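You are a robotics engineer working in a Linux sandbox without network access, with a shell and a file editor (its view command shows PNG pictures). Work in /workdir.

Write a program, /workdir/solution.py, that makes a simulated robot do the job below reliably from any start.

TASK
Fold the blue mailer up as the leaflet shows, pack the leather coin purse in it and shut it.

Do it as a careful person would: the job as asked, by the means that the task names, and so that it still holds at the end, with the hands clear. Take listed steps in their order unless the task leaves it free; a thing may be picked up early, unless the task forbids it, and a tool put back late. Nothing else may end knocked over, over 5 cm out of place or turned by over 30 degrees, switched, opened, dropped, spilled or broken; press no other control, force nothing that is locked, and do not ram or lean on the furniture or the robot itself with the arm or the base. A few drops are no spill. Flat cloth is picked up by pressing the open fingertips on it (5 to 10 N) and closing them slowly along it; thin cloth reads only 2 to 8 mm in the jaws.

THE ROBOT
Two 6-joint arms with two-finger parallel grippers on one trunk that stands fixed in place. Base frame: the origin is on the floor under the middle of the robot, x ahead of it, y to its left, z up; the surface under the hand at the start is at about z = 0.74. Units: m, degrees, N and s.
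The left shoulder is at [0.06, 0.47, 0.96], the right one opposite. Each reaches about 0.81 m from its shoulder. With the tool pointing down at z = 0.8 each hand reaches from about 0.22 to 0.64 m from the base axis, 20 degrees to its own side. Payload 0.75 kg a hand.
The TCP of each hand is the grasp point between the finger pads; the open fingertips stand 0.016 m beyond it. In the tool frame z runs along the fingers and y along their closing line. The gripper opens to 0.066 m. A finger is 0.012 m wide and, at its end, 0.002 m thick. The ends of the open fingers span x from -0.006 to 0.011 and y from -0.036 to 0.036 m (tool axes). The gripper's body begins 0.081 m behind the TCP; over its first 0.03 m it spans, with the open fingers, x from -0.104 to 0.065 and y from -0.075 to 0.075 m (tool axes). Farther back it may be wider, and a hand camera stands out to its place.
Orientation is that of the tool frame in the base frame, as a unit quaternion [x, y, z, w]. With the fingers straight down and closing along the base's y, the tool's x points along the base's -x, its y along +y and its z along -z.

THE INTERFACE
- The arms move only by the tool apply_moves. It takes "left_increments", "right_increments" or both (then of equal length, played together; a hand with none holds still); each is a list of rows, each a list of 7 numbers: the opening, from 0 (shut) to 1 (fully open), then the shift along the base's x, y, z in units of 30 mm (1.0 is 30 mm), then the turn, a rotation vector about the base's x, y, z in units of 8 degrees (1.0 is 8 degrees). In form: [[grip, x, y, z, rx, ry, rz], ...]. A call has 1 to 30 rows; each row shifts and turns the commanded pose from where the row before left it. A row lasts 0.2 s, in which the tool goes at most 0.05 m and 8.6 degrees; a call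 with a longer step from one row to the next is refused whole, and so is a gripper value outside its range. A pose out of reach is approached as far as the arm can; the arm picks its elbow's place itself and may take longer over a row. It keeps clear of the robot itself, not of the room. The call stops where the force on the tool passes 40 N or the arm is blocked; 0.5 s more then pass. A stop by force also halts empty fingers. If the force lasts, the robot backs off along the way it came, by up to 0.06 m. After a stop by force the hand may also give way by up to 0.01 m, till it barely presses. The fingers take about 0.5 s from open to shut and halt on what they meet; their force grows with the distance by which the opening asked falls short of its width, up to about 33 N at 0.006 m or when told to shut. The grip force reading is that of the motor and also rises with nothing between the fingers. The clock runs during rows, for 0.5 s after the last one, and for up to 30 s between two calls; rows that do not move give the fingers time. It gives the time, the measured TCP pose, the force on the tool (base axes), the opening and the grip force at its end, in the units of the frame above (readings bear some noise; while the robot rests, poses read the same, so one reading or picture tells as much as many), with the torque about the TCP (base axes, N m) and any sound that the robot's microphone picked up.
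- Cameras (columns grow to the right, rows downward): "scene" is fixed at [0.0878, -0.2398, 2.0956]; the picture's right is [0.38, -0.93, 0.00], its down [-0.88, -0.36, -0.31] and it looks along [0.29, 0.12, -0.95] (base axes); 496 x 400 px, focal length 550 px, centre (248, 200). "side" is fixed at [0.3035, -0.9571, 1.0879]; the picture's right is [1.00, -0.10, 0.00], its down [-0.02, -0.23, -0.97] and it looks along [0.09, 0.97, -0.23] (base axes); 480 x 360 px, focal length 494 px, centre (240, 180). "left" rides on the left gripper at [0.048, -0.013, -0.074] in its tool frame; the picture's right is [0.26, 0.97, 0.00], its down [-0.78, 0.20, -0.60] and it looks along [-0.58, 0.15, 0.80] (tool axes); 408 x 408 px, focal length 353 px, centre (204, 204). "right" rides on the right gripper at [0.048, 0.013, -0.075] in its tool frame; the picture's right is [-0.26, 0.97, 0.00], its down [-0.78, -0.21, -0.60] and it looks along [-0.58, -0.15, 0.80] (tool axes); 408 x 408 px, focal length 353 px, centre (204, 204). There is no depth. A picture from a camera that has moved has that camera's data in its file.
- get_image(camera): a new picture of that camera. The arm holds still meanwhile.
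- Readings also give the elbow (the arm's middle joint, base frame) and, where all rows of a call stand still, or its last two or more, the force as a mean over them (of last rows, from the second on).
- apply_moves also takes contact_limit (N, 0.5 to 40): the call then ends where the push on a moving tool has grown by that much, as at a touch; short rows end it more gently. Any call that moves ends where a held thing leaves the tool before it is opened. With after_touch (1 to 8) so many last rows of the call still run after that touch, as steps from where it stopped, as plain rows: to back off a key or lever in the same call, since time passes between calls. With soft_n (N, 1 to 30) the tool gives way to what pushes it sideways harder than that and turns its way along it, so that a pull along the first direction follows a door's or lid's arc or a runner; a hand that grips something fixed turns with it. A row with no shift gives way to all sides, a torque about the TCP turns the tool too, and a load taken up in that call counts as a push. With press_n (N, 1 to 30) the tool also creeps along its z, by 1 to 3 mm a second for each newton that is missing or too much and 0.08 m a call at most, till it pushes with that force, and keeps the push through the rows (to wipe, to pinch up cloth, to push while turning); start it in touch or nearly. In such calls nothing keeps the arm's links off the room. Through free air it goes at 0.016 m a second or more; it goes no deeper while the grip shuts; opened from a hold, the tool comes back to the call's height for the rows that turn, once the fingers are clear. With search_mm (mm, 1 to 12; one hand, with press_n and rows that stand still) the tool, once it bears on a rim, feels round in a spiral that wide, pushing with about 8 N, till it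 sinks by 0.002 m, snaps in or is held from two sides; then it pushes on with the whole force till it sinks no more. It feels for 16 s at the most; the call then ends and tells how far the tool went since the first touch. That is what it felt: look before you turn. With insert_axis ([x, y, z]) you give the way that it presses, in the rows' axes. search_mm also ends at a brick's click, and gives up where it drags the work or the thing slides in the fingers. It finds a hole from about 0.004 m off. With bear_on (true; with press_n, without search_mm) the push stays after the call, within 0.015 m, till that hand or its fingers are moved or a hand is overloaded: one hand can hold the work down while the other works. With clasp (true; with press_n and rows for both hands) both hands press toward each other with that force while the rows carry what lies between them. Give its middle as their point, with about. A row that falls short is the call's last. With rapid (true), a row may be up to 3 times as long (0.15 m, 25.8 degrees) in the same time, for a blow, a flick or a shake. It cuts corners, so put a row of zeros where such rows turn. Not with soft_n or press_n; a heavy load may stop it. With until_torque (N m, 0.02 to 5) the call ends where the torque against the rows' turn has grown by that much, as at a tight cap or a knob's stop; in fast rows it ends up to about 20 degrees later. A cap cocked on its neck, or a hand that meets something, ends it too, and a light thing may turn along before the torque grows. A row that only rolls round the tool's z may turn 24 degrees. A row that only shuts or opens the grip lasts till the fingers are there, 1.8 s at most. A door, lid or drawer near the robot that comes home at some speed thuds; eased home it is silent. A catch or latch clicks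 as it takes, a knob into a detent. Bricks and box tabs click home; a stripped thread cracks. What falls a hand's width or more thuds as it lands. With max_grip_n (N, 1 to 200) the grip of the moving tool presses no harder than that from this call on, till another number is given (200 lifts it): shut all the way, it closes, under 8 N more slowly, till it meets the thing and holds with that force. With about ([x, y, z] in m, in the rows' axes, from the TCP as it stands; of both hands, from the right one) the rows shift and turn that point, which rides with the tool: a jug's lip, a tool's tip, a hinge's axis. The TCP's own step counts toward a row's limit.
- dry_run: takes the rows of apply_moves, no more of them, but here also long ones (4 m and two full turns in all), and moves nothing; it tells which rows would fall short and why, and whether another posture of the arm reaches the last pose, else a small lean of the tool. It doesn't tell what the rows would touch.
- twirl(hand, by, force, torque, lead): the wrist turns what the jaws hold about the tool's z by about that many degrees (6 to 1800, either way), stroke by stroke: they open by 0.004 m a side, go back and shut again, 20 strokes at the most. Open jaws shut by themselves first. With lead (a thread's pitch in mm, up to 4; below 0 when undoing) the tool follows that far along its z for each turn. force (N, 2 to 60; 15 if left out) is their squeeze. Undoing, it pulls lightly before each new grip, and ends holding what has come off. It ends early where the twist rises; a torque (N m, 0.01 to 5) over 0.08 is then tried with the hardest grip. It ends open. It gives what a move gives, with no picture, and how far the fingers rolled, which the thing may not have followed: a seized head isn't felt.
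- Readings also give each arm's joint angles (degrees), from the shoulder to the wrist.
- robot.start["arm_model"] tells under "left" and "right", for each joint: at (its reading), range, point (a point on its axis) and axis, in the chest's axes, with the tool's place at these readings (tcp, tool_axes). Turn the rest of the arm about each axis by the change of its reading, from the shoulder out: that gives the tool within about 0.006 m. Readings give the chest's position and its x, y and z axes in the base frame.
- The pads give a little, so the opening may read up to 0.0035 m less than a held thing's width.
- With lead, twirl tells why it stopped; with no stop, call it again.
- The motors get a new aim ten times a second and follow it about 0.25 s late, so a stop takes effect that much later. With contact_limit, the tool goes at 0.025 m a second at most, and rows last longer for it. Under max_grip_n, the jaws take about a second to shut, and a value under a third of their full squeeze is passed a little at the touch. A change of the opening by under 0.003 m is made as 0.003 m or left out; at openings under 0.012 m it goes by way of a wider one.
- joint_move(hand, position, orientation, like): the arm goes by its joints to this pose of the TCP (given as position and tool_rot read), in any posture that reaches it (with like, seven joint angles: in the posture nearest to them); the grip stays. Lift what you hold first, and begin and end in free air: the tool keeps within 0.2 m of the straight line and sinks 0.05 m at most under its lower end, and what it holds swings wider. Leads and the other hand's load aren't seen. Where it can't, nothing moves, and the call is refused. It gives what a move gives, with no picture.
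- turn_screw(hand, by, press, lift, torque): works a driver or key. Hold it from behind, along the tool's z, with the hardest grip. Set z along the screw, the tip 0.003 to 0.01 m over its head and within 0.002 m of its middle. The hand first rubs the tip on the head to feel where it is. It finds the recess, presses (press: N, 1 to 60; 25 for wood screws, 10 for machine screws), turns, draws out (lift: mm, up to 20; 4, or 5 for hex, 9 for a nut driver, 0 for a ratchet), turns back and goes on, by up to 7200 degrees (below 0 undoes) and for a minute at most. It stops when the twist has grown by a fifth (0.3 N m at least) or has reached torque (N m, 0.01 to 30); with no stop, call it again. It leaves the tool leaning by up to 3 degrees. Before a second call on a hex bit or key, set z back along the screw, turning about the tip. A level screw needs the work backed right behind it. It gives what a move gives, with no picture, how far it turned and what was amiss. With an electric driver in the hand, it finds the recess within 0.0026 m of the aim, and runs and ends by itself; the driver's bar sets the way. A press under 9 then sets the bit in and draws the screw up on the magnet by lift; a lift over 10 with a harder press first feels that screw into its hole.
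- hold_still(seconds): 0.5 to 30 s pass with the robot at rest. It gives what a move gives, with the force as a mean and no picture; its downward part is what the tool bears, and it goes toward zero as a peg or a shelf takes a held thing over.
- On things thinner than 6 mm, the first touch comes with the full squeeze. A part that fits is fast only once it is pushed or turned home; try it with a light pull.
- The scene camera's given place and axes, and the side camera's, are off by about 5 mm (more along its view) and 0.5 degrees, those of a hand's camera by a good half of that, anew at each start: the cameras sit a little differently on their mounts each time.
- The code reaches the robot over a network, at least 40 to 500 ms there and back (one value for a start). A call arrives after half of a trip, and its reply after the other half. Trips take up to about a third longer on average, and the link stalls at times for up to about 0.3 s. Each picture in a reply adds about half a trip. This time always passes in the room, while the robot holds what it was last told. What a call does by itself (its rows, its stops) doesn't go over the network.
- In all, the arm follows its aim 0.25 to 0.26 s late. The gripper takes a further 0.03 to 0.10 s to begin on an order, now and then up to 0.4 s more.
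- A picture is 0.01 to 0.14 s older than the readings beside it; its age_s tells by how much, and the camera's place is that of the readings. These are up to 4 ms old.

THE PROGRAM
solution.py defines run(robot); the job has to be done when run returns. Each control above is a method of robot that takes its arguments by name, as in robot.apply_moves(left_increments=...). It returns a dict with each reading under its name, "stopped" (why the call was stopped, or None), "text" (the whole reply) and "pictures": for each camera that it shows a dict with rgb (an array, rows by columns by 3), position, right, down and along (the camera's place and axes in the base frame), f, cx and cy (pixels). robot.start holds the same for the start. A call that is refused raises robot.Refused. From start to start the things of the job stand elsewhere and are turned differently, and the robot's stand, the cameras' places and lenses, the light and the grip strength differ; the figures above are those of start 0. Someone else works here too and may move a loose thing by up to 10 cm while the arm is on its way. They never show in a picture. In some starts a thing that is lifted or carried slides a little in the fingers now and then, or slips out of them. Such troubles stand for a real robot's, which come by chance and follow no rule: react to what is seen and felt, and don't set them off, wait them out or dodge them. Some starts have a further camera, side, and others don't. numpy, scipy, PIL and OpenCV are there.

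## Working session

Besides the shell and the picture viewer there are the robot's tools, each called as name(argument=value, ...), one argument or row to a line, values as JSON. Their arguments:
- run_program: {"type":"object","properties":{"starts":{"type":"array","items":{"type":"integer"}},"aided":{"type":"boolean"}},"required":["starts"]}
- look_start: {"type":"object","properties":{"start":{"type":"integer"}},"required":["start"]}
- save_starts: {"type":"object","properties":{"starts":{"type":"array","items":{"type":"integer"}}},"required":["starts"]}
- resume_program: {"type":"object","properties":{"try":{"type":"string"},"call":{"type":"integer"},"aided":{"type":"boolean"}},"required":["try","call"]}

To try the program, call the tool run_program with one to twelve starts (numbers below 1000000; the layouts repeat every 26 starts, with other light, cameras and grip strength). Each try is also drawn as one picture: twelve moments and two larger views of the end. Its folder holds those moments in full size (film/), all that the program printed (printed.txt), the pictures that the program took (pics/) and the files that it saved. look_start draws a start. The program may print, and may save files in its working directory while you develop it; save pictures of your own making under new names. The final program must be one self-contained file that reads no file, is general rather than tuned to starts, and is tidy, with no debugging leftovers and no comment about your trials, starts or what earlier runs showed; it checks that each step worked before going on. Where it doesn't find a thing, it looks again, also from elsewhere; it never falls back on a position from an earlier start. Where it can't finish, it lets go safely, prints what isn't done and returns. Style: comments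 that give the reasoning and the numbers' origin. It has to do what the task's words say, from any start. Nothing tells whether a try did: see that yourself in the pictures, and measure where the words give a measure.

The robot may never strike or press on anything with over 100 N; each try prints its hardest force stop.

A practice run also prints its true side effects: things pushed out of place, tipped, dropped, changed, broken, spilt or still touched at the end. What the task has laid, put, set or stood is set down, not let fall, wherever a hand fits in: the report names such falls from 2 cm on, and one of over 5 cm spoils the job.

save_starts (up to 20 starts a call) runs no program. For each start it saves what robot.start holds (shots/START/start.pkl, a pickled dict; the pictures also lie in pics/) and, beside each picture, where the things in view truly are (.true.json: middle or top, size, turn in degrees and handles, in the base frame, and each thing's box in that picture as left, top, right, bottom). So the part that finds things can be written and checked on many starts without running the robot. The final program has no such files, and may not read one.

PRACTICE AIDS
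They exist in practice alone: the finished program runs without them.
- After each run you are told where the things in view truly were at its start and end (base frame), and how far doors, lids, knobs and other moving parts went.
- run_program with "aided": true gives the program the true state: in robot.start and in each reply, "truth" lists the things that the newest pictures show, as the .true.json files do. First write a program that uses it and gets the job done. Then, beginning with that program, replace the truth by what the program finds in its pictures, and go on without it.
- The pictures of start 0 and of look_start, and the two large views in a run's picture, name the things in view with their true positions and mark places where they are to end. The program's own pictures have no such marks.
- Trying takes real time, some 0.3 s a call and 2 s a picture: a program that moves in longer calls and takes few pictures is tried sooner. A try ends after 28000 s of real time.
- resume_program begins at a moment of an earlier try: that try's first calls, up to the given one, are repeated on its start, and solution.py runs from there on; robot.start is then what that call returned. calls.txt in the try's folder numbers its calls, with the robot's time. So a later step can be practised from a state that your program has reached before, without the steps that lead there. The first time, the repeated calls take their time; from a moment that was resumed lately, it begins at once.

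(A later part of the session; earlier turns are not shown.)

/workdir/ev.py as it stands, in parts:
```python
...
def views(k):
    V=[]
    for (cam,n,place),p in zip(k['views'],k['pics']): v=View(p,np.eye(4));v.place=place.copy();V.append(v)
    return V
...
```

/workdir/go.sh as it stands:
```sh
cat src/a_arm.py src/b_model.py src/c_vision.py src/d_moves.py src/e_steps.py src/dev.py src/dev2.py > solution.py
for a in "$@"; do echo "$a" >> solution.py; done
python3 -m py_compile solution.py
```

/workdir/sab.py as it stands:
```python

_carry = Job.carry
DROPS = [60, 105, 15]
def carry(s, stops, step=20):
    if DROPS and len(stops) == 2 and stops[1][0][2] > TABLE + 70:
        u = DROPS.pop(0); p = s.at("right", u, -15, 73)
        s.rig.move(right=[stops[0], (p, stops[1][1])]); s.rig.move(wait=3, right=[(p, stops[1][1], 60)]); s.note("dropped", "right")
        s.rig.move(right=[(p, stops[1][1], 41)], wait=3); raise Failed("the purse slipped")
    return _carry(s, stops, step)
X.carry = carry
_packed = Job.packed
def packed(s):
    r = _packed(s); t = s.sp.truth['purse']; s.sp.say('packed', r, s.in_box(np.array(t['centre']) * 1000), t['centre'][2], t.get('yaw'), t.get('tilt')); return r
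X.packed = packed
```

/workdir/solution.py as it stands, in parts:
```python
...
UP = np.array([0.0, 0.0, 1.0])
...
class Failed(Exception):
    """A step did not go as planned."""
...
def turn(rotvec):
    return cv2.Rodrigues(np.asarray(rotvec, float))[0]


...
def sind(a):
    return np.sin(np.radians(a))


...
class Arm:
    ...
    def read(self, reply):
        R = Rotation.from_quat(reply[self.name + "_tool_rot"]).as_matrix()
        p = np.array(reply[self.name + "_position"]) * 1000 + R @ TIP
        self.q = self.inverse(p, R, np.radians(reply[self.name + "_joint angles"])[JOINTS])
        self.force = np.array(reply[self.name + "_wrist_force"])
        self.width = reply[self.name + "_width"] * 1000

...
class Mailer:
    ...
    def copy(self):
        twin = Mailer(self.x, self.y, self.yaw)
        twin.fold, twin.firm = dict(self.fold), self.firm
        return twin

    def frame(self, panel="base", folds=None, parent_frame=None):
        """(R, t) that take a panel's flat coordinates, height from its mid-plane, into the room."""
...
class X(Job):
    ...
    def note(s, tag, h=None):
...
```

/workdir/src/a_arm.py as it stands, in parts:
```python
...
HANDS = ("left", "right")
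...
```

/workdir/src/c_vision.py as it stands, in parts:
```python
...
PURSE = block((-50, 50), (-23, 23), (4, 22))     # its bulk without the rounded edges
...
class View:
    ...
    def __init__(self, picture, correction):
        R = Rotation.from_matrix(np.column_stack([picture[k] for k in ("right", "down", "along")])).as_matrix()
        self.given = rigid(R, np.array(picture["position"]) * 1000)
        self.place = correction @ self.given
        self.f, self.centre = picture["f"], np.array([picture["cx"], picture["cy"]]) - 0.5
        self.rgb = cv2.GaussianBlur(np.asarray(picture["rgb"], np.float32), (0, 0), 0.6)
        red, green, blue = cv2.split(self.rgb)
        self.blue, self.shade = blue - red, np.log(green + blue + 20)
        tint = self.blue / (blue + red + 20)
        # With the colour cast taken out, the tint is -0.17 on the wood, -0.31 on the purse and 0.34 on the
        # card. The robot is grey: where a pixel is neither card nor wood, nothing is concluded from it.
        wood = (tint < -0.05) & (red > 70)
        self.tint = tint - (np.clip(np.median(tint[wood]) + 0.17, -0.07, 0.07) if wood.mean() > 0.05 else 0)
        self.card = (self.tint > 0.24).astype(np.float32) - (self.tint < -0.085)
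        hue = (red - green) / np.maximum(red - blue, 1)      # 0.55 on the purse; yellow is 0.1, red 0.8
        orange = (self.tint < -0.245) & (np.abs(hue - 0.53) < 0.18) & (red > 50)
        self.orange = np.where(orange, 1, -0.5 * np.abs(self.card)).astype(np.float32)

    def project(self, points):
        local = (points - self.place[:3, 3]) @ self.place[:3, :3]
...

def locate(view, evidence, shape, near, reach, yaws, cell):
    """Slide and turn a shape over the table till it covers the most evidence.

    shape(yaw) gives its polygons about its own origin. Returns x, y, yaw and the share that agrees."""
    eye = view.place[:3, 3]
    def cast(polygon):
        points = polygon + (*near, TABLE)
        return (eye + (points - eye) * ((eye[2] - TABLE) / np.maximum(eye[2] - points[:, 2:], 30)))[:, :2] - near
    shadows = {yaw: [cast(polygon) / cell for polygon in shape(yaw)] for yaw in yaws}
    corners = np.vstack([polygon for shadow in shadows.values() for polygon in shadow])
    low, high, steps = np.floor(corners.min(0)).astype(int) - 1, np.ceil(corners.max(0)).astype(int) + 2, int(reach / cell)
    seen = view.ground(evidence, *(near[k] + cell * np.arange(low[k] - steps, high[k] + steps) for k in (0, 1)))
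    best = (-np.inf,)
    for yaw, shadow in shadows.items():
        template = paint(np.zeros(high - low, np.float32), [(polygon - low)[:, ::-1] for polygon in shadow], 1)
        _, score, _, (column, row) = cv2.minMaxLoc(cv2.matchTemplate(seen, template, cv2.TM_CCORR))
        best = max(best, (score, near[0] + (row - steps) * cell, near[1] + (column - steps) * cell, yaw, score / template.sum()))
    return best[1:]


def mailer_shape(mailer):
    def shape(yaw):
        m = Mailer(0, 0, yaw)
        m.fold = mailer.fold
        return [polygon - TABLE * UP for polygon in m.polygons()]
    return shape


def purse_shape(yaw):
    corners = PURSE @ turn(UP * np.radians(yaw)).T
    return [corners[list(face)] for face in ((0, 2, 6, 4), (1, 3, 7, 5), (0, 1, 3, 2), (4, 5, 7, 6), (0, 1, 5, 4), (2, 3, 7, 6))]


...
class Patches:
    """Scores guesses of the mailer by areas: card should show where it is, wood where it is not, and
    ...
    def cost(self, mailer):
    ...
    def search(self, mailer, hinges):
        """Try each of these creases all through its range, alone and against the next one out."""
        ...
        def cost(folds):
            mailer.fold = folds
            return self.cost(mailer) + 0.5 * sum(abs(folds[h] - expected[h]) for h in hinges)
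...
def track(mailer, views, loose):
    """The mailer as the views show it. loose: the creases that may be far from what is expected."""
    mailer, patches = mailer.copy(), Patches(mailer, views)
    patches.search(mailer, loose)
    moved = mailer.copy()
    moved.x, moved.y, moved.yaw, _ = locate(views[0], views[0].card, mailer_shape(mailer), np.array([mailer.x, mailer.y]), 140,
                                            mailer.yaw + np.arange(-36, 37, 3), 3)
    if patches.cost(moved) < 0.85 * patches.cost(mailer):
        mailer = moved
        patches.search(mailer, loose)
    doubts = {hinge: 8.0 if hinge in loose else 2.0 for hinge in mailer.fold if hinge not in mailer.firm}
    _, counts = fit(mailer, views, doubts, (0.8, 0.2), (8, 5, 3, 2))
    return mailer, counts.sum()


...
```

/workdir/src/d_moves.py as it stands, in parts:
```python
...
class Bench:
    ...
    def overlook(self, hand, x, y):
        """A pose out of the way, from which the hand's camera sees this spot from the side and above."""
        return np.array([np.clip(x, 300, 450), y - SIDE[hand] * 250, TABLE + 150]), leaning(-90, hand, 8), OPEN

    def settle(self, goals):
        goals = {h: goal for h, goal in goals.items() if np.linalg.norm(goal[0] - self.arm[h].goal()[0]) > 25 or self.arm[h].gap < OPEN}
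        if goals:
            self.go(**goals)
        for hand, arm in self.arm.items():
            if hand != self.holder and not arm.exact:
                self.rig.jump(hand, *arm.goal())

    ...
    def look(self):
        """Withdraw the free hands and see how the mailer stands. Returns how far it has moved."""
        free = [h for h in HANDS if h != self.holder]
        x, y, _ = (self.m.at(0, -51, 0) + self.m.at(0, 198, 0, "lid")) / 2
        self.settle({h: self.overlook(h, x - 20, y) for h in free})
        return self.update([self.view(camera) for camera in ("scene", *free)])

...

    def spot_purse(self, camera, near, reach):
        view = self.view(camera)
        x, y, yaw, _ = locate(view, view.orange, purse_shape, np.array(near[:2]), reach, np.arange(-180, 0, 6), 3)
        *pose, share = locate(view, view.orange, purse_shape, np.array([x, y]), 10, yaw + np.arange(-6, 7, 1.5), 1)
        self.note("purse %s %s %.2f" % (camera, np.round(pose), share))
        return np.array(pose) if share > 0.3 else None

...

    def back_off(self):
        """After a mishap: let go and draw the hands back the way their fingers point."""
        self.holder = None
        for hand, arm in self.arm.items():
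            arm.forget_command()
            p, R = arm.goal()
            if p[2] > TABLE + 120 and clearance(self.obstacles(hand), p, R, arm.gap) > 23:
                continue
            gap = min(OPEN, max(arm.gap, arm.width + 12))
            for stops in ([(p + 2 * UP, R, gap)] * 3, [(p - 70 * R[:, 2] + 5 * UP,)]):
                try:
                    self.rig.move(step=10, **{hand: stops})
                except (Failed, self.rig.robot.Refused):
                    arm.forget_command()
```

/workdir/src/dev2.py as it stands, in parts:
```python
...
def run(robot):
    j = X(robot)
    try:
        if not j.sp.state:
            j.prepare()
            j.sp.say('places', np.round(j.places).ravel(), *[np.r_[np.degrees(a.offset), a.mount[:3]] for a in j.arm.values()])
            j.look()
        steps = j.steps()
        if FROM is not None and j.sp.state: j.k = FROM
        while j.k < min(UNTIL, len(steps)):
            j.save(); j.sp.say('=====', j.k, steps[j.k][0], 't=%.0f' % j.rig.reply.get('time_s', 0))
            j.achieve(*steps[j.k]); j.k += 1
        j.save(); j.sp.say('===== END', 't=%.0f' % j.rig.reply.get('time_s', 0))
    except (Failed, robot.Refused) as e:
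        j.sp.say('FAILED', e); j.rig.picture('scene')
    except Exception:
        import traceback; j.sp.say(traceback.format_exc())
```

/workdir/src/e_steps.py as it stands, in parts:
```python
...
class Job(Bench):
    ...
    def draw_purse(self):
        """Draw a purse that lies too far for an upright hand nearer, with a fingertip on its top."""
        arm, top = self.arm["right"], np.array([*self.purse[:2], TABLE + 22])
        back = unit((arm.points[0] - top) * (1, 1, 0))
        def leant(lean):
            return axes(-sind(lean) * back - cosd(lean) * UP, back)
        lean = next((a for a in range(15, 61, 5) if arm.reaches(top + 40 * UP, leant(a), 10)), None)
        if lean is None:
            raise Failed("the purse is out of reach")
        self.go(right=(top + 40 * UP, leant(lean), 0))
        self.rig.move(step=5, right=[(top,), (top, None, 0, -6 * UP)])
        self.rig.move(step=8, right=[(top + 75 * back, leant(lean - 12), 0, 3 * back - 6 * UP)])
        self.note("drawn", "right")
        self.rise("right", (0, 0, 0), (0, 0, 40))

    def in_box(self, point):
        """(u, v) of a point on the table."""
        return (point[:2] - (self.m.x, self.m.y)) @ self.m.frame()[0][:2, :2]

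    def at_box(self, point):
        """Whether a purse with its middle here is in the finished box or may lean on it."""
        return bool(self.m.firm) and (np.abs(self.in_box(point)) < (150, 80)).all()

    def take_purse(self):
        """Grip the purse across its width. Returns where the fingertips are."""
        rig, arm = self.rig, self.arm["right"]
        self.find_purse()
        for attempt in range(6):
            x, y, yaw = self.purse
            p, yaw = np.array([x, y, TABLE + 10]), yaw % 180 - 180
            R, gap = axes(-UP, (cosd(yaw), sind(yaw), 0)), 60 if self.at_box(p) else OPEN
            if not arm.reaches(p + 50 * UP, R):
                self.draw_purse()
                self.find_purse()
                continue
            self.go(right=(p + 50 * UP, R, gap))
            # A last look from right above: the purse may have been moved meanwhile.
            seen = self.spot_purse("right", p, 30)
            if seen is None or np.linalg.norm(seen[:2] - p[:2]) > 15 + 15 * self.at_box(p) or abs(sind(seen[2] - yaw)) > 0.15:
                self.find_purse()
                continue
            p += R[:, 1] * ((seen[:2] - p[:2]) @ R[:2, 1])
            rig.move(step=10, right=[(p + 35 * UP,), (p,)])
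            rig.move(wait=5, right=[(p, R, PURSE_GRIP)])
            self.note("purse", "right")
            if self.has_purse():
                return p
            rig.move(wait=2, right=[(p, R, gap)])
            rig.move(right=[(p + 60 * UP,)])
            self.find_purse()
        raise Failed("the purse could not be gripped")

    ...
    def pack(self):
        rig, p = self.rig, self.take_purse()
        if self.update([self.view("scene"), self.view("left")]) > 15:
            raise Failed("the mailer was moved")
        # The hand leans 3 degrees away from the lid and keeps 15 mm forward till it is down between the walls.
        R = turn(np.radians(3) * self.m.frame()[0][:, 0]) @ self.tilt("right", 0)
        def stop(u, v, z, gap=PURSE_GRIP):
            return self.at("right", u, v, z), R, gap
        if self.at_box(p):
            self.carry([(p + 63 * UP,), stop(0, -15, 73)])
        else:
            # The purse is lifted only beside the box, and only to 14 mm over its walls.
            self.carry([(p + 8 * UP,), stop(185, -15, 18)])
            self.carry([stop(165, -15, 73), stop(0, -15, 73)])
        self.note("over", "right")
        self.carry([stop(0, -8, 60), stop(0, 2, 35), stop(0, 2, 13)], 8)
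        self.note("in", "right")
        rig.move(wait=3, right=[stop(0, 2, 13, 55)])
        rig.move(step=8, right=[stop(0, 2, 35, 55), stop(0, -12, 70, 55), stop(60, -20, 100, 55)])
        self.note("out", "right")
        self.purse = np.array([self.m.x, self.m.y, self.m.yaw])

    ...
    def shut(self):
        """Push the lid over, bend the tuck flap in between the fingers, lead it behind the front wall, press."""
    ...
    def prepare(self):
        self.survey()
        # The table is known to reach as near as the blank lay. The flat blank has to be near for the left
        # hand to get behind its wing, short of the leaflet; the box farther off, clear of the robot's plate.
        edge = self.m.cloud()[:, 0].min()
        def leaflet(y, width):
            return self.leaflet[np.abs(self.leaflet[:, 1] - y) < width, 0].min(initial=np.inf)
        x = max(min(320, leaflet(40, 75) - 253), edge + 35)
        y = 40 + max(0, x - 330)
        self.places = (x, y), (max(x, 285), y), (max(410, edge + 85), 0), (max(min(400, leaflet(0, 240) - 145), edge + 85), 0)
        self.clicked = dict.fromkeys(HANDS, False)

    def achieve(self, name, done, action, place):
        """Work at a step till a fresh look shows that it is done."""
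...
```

View /workdir/v/ov.png

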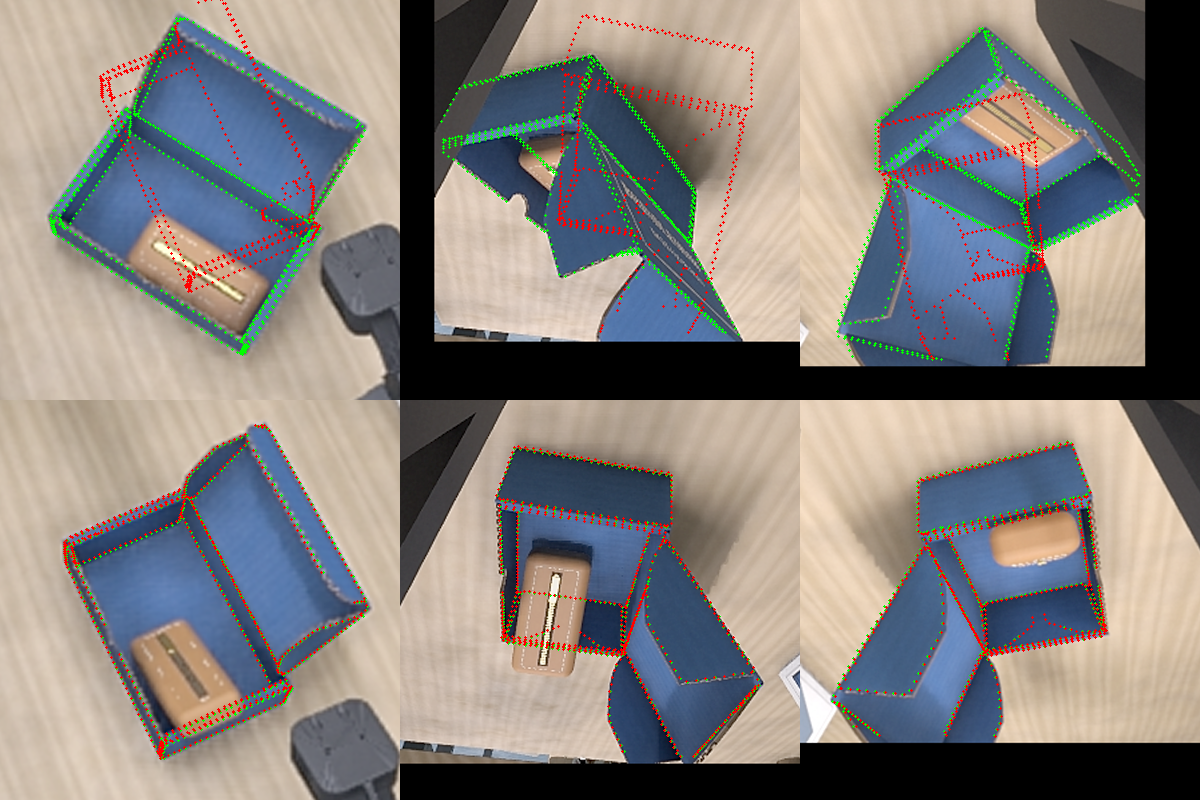

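```bash
cd /workdir && python3 - <<'E'
s=open('src/c_vision.py').read()
a=s.index('    mailer, patches = mailer.copy(), Patches(mailer, views)'); b=s.index('    doubts = {hinge: 8.0')
s=s[:a]+'''    expected, mailer, patches = mailer, mailer.copy(), Patches(mailer, views)
    patches.search(mailer, loose)
    # It may also have been moved as a whole; that is believed only if it explains the pictures clearly better.
    for moved in (expected.copy(), mailer.copy()):
        moved.x, moved.y, moved.yaw, _ = locate(views[0], views[0].card, mailer_shape(moved), np.array([moved.x, moved.y]), 140,
                                                moved.yaw + np.arange(-48, 49, 3), 3)
        if np.hypot(moved.x - expected.x, moved.y - expected.y) + abs(moved.yaw - expected.yaw) > 6:
            patches.search(moved, loose)
            if patches.cost(moved) < 0.85 * patches.cost(mailer):
                mailer = moved
'''+s[b:]
s=s.replace('''        self.orange = np.where(orange, 1, -0.5 * np.abs(self.card)).astype(np.float32)
''','''        self.orange = np.where(orange, 1, -0.5 * np.abs(self.card)).astype(np.float32)
        self.card[orange] = 0
''')
s=s.replace('''def purse_shape(yaw):
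    corners = PURSE @ turn(UP * np.radians(yaw)).T
''','''def purse_shape(attitude):
    """attitude: the purse's yaw, and its tilt where one end rests on a wall."""
    yaw, tilt = attitude
    corners = PURSE @ turn((0, np.radians(tilt), 0)).T @ turn(UP * np.radians(yaw)).T + 52 * abs(sind(tilt)) * UP
''')
s=s.replace('''def locate(view, evidence, shape, near, reach, yaws, cell):
    """Slide and turn a shape over the table till it covers the most evidence.

    shape(yaw) gives its polygons about its own origin. Returns x, y, yaw and the share that agrees."""''','''def locate(view, evidence, shape, near, reach, attitudes, cell):
    """Slide and turn a shape over the table till it covers the most evidence.

    shape(attitude) gives its polygons about its own origin. Returns x, y, attitude and the share that agrees."""''')
s=s.replace("shadows = {yaw: [cast(polygon) / cell for polygon in shape(yaw)] for yaw in yaws}","shadows = {attitude: [cast(polygon) / cell for polygon in shape(attitude)] for attitude in attitudes}")
s=s.replace("    for yaw, shadow in shadows.items():","    for attitude, shadow in shadows.items():").replace("(column - steps) * cell, yaw, score","(column - steps) * cell, attitude, score")
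open('src/c_vision.py','w').write(s)

s=open('src/d_moves.py').read()
a=s.index('    def spot_purse('); b=s.index('    def back_off(')
s=s[:a]+'''    def in_box(self, point):
        """(u, v) of a point on the table."""
        return (np.asarray(point[:2]) - (self.m.x, self.m.y)) @ self.m.frame()[0][:2, :2]

    def at_box(self, point):
        """Whether a purse with its middle here is in the finished box or may lean on it."""
        return bool(self.m.firm) and (np.abs(self.in_box(point)) < (150, 80)).all()

    def spot_purse(self, camera, near, reach):
        """The purse's x, y and yaw, or None."""
        view = self.view(camera)
        x, y, (yaw, _), _ = locate(view, view.orange, purse_shape, np.array(near[:2]), reach, product(range(-180, 0, 6), [0]), 3)
        tilts, reach = ((-30, 0, 30), 24) if self.at_box((x, y)) else ([0], 10)
        x, y, (yaw, tilt), share = locate(view, view.orange, purse_shape, np.array([x, y]), reach, product(yaw + np.arange(-9, 10, 1.5), tilts), 1)
        self.note("purse %s %s %.2f" % (camera, np.round([x, y, yaw, tilt]), share))
        return np.array([x, y, yaw]) if share > 0.3 else None

    def find_purse(self):
        """Look where the scene camera shows the purse or where it was, then all over the table."""
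        hints = [self.spot_purse("scene", (460, -130), 330), self.purse]
        if hints[0] is not None and self.at_box(hints[0]):
            # From the side, the box's walls would hide it.
            self.purse = hints[0]
            return self.purse
        for x, y in [hint[:2] for hint in hints if hint is not None] + [(450, -150), (450, -330), (330, -250), (450, 30)]:
            self.settle({"right": self.overlook("right", x, y)})
            found = self.spot_purse("right", (x, y), 170)
            if found is not None:
                self.purse = found
                return found
        raise Failed("the purse was not found")

'''+s[b:]
open('src/d_moves.py','w').write(s)
s=open('src/e_steps.py').read()
a=s.index('    def in_box('); b=s.index('    def take_purse(')
s=s[:a]+s[b:]
s=s.replace('''        if lean is None:
            raise Failed("the purse is out of reach")''','''        if lean is None or self.at_box(top):
            raise Failed("the purse is out of reach")''')
s=s.replace("> 15 + 15 * self.at_box(p) or","> 15 or")
s=s.replace('''                self.find_purse()
                continue
            p += R[:, 1]''','''                if self.at_box(p):
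                    self.look()
                self.find_purse()
                continue
            p += R[:, 1]''')
open('src/e_steps.py','w').write(s)
E
sh go.sh RESCUE=False "RESUME=('064_start10',448)"; cat sab.py >> solution.py; cat vz.py | head -5; python3 ev.py 067_start10 064_start7 064_start2:0-160 063_start8
```

```text
"""offline vision helpers"""
import pickle,json,time,glob
for f in('a_arm','b_model','c_vision'): exec(open(f'src/{f}.py').read())
from mont import mont
np.set_printoptions(suppress=True,linewidth=200,precision=2)
067_start10 n=7 xy,yaw [34.96  6.97] max [63.5 37.7] | 543:lid+35(-32) LE+51 RE+56 xy54 | 562:lid+91(-32) LE+110 RE+31 xy62 | 581:lid+60(-32) LE+57 RE+71 xy64 | 593:lid+60(-32) LE+57 RE+69 xy63
064_start7 n=45 xy,yaw [0.57 0.08] max [2.2 0.4] | 228:tuck+8(0) | 237:tuck+11(0) | 246:tuck+12(0) | 252:tuck+10(0) | 258:tuck+9(0) | 278:tuck+7(0)
064_start2 n=10 xy,yaw [0.29 0.1 ] max [0.6 0.2] | 134:back+28(53) lid-37(47) tuck+7(1) | 141:back+26(54) lid-35(46) tuck+10(1)
063_start8 n=46 xy,yaw [1.04 0.1 ] max [2.  0.4] | 
```

```bash
cd /workdir && python3 - <<'E'
s=open('src/c_vision.py').read()
s=s.replace('''    expected, mailer, patches = mailer, mailer.copy(), Patches(mailer, views)
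''','''    loose = sorted(({"back", "lid"} | set(loose)) - mailer.firm)     # these two stand tall and are easily brushed
    expected, mailer, patches = mailer, mailer.copy(), Patches(mailer, views)
''')
open('src/c_vision.py','w').write(s)
E
time python3 ev.py 067_start10 064_start7 064_start2:0-160 063_start8 064_start1 064_start6 064_start11 064_start14 063_start0 063_start3 | cut -c1-600
```

```text
067_start10 n=7 xy,yaw [34.96  6.97] max [63.5 37.7] | 543:lid+35(-32) LE+51 RE+56 xy54 | 562:lid+91(-32) LE+110 RE+31 xy62 | 581:lid+60(-32) LE+57 RE+71 xy64 | 593:lid+60(-32) LE+57 RE+69 xy63
064_start7 n=45 xy,yaw [0.56 0.08] max [2.2 0.4] | 237:tuck+11(0) | 246:tuck+12(0) | 252:tuck+10(0) | 258:tuck+9(0) | 278:tuck+7(0)
064_start2 n=10 xy,yaw [0.29 0.09] max [0.4 0.2] | 
063_start8 n=46 xy,yaw [1.04 0.1 ] max [2.  0.4] | 
064_start1 n=45 xy,yaw [0.6  0.11] max [1.3 0.6] | 
064_start6 n=48 xy,yaw [0.78 0.07] max [1.7 0.2] | 372:RE+19 | 382:RE+10
064_start11 n=45 xy,yaw [0.76 0.06] max [2.  0.2] | 359:RE+33 | 365:RE+33 | 377:RE+32
064_start14 n=44 xy,yaw [0.72 0.09] max [1.6 0.4] | 380:RFE-7(89)
063_start0 n=44 xy,yaw [0.68 0.17] max [1.9 0.3] | 351:RE+8
063_start3 n=45 xy,yaw [1.06 0.19] max [1.7 0.8] | 
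real	6m1.082s
user	11m8.270s
sys	0m2.009s
```

```bash
cd /workdir && sh go.sh RESCUE=False "RESUME=('064_start10',448)"; cat sab.py >> solution.py
```

```text
(no output)
```

resume_program(
  try="064_start10",
  call=448,
  aided=true,
)

```text
start 10: the program ran to its end; ended at 1098 s after 98 calls; force stops 0; side effects: pk purse was dropped, not set down; leather coin purse was let fall 6 cm into its place; picture: runs/068_start10/film.png
truly, at the start (base frame, m): blue mailer middle [0.329, 0.111, 0.741], turned -99.0 degrees; leather coin purse middle [0.419, -0.232, 0.752], turned 66.0 degrees; blue mailer inside top [0.333, 0.111, 0.742], turned -99.0 degrees; blue mailer left outer wall middle [0.346, 0.221, 0.741], turned to -0.0 degrees (shut 90.0, open 0.0); blue mailer left wall top middle [0.351, 0.247, 0.741], turned to -0.0 degrees (shut 90.0, open 0.0); blue mailer left inner wall middle [0.355, 0.273, 0.741], turned to 0.0 degrees (shut 90.0, open 0.0); blue mailer left back ear middle [0.418, 0.204, 0.741], turned to 0.0 degrees (shut 90.0, open 0.0); blue mailer left front ear middle [0.273, 0.228, 0.741], turned to -0.0 degrees (shut 90.0, open 0.0); blue mailer right inner wall middle [0.303, -0.05, 0.741], turned to 0.0 degrees (shut 90.0, open 0.0); blue mailer right wall top middle [0.307, -0.025, 0.741], turned to -0.0 degrees (shut 90.0, open 0.0); blue mailer back wall middle [0.403, 0.099, 0.741], turned to -0.0 degrees (shut 90.0, open 0.0); blue mailer front wall middle [0.255, 0.123, 0.741], turned to 0.0 degrees (shut 90.0, open 0.0); blue mailer left lid wing middle [0.492, 0.18, 0.741], turned to 0.0 degrees (shut 90.0, open 0.0); blue mailer right outer wall middle [0.311, 0.002, 0.741], turned to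 -0.0 degrees (shut 90.0, open 0.0); blue mailer right back ear middle [0.384, -0.005, 0.741], turned to 0.0 degrees (shut 90.0, open 0.0); blue mailer right front ear middle [0.239, 0.018, 0.741], turned to -0.0 degrees (shut 90.0, open 0.0)
truly, at the end (base frame, m): blue mailer middle [0.403, -0.003, 0.741], turned -89.0 degrees; leather coin purse middle [0.389, -0.021, 0.754], turned 87.0 degrees; blue mailer inside top [0.407, -0.003, 0.742], turned -89.0 degrees; blue mailer left wall top middle [0.403, 0.082, 0.789], turned to 93.1 degrees (shut 90.0, open 0.0); blue mailer right wall top middle [0.404, -0.087, 0.789], turned to 86.2 degrees (shut 90.0, open 0.0); blue mailer left outer wall middle [0.403, 0.084, 0.765], turned to 89.4 degrees (shut 90.0, open 0.0); blue mailer left inner wall middle [0.403, 0.078, 0.765], turned to 86.0 degrees (shut 90.0, open 0.0); blue mailer right outer wall middle [0.404, -0.09, 0.765], turned to 89.4 degrees (shut 90.0, open 0.0); blue mailer left lid wing middle [0.402, 0.073, 0.77], turned to 94.8 degrees (shut 90.0, open 0.0); blue mailer right inner wall middle [0.404, -0.084, 0.766], turned to 92.9 degrees (shut 90.0, open 0.0); blue mailer right lid wing middle [0.404, -0.079, 0.77], turned to 93.3 degrees (shut 90.0, open 0.0); blue mailer lid middle [0.404, -0.003, 0.787], turned to 91.2 degrees (shut 90.0, open 0.0); blue mailer front wall middle [0.352, -0.003, 0.765], turned to 89.5 degrees (shut 90.0, open 0.0); blue mailer tuck flap middle [0.354, -0.004, 0.764], turned to 88.3 degrees (shut 90.0, open 0.0); blue mailer back wall middle [0.454, -0.002, 0.765], turned to 91.1 degrees (shut 90.0, open 0.0)
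truly, parts that move: blue mailer left outer wall turns from 90 (shut) to 0 (open) degrees: -0 at the start, -0 to 89.4 on the way, 89.4 at the end; blue mailer left wall top turns from 90 (shut) to 0 (open) degrees: -0 at the start, -0 to 93.3 on the way, 93.1 at the end; blue mailer left inner wall turns from 90 (shut) to 0 (open) degrees: 0 at the start, 0 to 86 on the way, 86 at the end; blue mailer left back ear turns from 90 (shut) to 0 (open) degrees: 0 at the start, 0 to 89.4 on the way, 89.4 at the end; blue mailer left front ear turns from 90 (shut) to 0 (open) degrees: -0 at the start, -0 to 89.4 on the way, 89.4 at the end; blue mailer right inner wall turns from 90 (shut) to 0 (open) degrees: 0 at the start, 0 to 92.9 on the way, 92.9 at the end; blue mailer right wall top turns from 90 (shut) to 0 (open) degrees: -0 at the start, -0 to 86.2 on the way, 86.2 at the end; blue mailer back wall turns from 90 (shut) to 0 (open) degrees: -0 at the start, -0 to 91.1 on the way, 91.1 at the end
While getting the purse packed: the purse slipped
While getting the purse packed: the purse slipped
While getting the purse packed: the purse slipped
```

```bash
cd /workdir; cat runs/068_start10/out.txt | grep -v TEXT| cut -c1-120 | sed -n '9,70p'
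```

```text
457 purse r at [346.2  85.7   9.5] err [ 1.2  0.2 -0.5] F [ 1. -5.  5.] w44.9 g21 back=89 front=90? LBE=89? LFE=89? LI=8
459 look [0.3 0.8 0.1]  |  0.6s
462 dropped r at [ 59.6 -14.4  72.5] err [-0.4  0.6 -0.5] F [ 13. -11.   0.] w59.8 g0  | 405 2 -87.9 
463 MISHAP the purse slipped 
471 look [-0.6  0.6 -0.1]  |  0.8s
472 purse scene [388. -46. -88. -30.] 0.86 
472 packed False [ 43.8 -21. ] 0.779 91.0 30
473 purse scene [388. -42. -87. -30.] 0.85 
475 purse right [381. -43. -81. -30.] 0.48 
477 purse r at [ 43.2 -25.4   6.7] err [-0.8 -0.4 -3.3] F [-0. -1.  6.] w45.8 g17 front=88 | 407 3 -86.3 
479 look [-0.1  1.1  0. ]  |  0.7s
481 dropped r at [103.5 -14.9  71.6] err [-1.5  0.1 -1.4] F [-11.  10.  -5.] w59.7 g0 front=89 | 428 -54 -86.1 
482 MISHAP the purse slipped 
490 look [-1.  1. -0.]  |  1.2s
491 purse scene [438. -71. -64.   0.] 0.67 
491 packed False [24.5  5.7] 0.754 113.0 0
495 hold r at [ 31.2 -50.7  30.1] err [0.2 0.5 1.1] F [ 5. -6.  6.] w1.8 g33  | 428 -54 -85.9 
498 look [ 0.   0.7 -0.1]  |  0.6s
505 look [-0.6  0.5 -0. ]  |  0.8s
506 purse scene [414. -18. -66.   0.] 0.68 
508 purse right [414. -15. -69.   0.] 0.56 
510 purse r at [15.6 10.4 11.4] err [-1.9 -1.2  1.4] F [ 6. -6. 10.] w45.5 g22 lid=-34 tuck=96? | 405 -0 -90.0 
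512 look [0.3 0.7 0.2] tuck-21 |  0.6s
514 dropped r at [ 15.2 -14.1  72.6] err [ 0.2  0.9 -0.4] F [-19.  14.  -3.] w60.5 g0  | 405 -0 -90.0 
515 MISHAP the purse slipped 
523 look [-0.6  0.5  0. ]  | tuck=76 0.6s
524 purse scene [391. -18. -94.   0.] 0.69 
524 packed True [ 23.3 -16.4] 0.754 85.0 0
524 ===== 17 the lid shut t=1048
527 hold l at [-89.  -29.2  45.6] err [-1.  -1.2 -3.4] F [ 3.  4. 15.] w0.0 g26  | 405 0 -90.0 1
529 look [-0.5  0.7  0.1]  |  0.6s
532 pushed r at [ 25.8 -37.1 105.8] err [0.8 1.4 2.3] F [-1.  3.  6.] w62.1 g0 back=91? lid=44 | 403 0 -90.8 
534 creased r at [ 24.8 -55.7  66.8] err [-0.2  0.5 -0.1] F [-1.  2.  6.] w62.0 g0 lid=80 | 403 0 -90.9 
535 back r at [ 23.8 -40.4 103.3] err [-1.2  0.   2.2] F [-2.  1. -7.] w62.0 g0 lid=48 | 402 1 -90.8 
536 cornered r at [ 26.1 -19.6  91.3] err [ 1.1  2.9 -0.8] F [ 0. -1.  5.] w25.7 g1 back=89? lid=56 tuck=120 | 406 2 -88
537 entering r at [ 27.2 -22.2  72.4] err [ 2.2  2.9 -0.6] F [-3. -1.  6.] w32.0 g4 lid=67 tuck=123 | 406 2 -88.5 
538 entered r at [ 27.2 -25.5  64.1] err [2.2 6.1 2.9] F [ 5. -8.  8.] w34.1 g5 lid=75 tuck=116 | 406 2 -88.5 
539 down r at [ 22.6 -49.9  56.7] err [-2.4  1.7  3.3] F [ 7. -6.  8.] w49.7 g0 back=91? lid=86 tuck=93 | 406 2 -88.5 
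540 pressed r at [ 24.3 -54.2  48.9] err [-0.7 -2.6 -4.5] F [-3.  4. 11.] w49.7 g0 lid=92 tuck=88 | 406 2 -88.4 
541 off r at [ 25.1 -54.5  80. ] err [ 0.1 -2.9 -3.4] F [-3.  4. -8.] w49.7 g0  | 406 2 -88.4 
546 look [-1.1  0.4  0.2]  |  0.8s
546 ===== END t=1098
```

```bash
cd /workdir && cat > src/z_main.py <<'E'


def run(robot):
    job, undone = Job(robot), ["the mailer found, folded, packed and shut"]
    try:
        job.prepare()
        steps = job.steps()
        for k, step in enumerate(steps):
            undone = [name for name, *_ in steps[k:]]
            job.achieve(*step)
        print("The mailer is folded, packed and shut.")
    except Exception as mishap:
        # Whatever the reason, the hands must not be left holding or pressing anything.
        print(f"Stopped: {mishap}. Not done: {'; '.join(undone)}.")
        job.back_off()
E
cat > final.sh <<'E'
cat src/0_head.py src/a_arm.py src/b_model.py src/c_vision.py src/d_moves.py src/e_steps.py src/z_main.py | grep -v '^ *self\.note(' > solution.py
python3 -m py_compile solution.py
E
touch src/0_head.py
python3 - <<'E'
s=open('src/e_steps.py').read()
s=s.replace('''        self.clicked = dict.fromkeys(HANDS, False)
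''','''        self.clicked = dict.fromkeys(HANDS, False)
        self.look()
''')
open('src/e_steps.py','w').write(s)
s=open('src/dev2.py').read()
s=s.replace("            j.look()\n        steps","        steps")
open('src/dev2.py','w').write(s)
E
sh go.sh RESCUE=False; mkdir -p bak/src_069; cp src/* bak/src_069/
```

```text
(no output)
```

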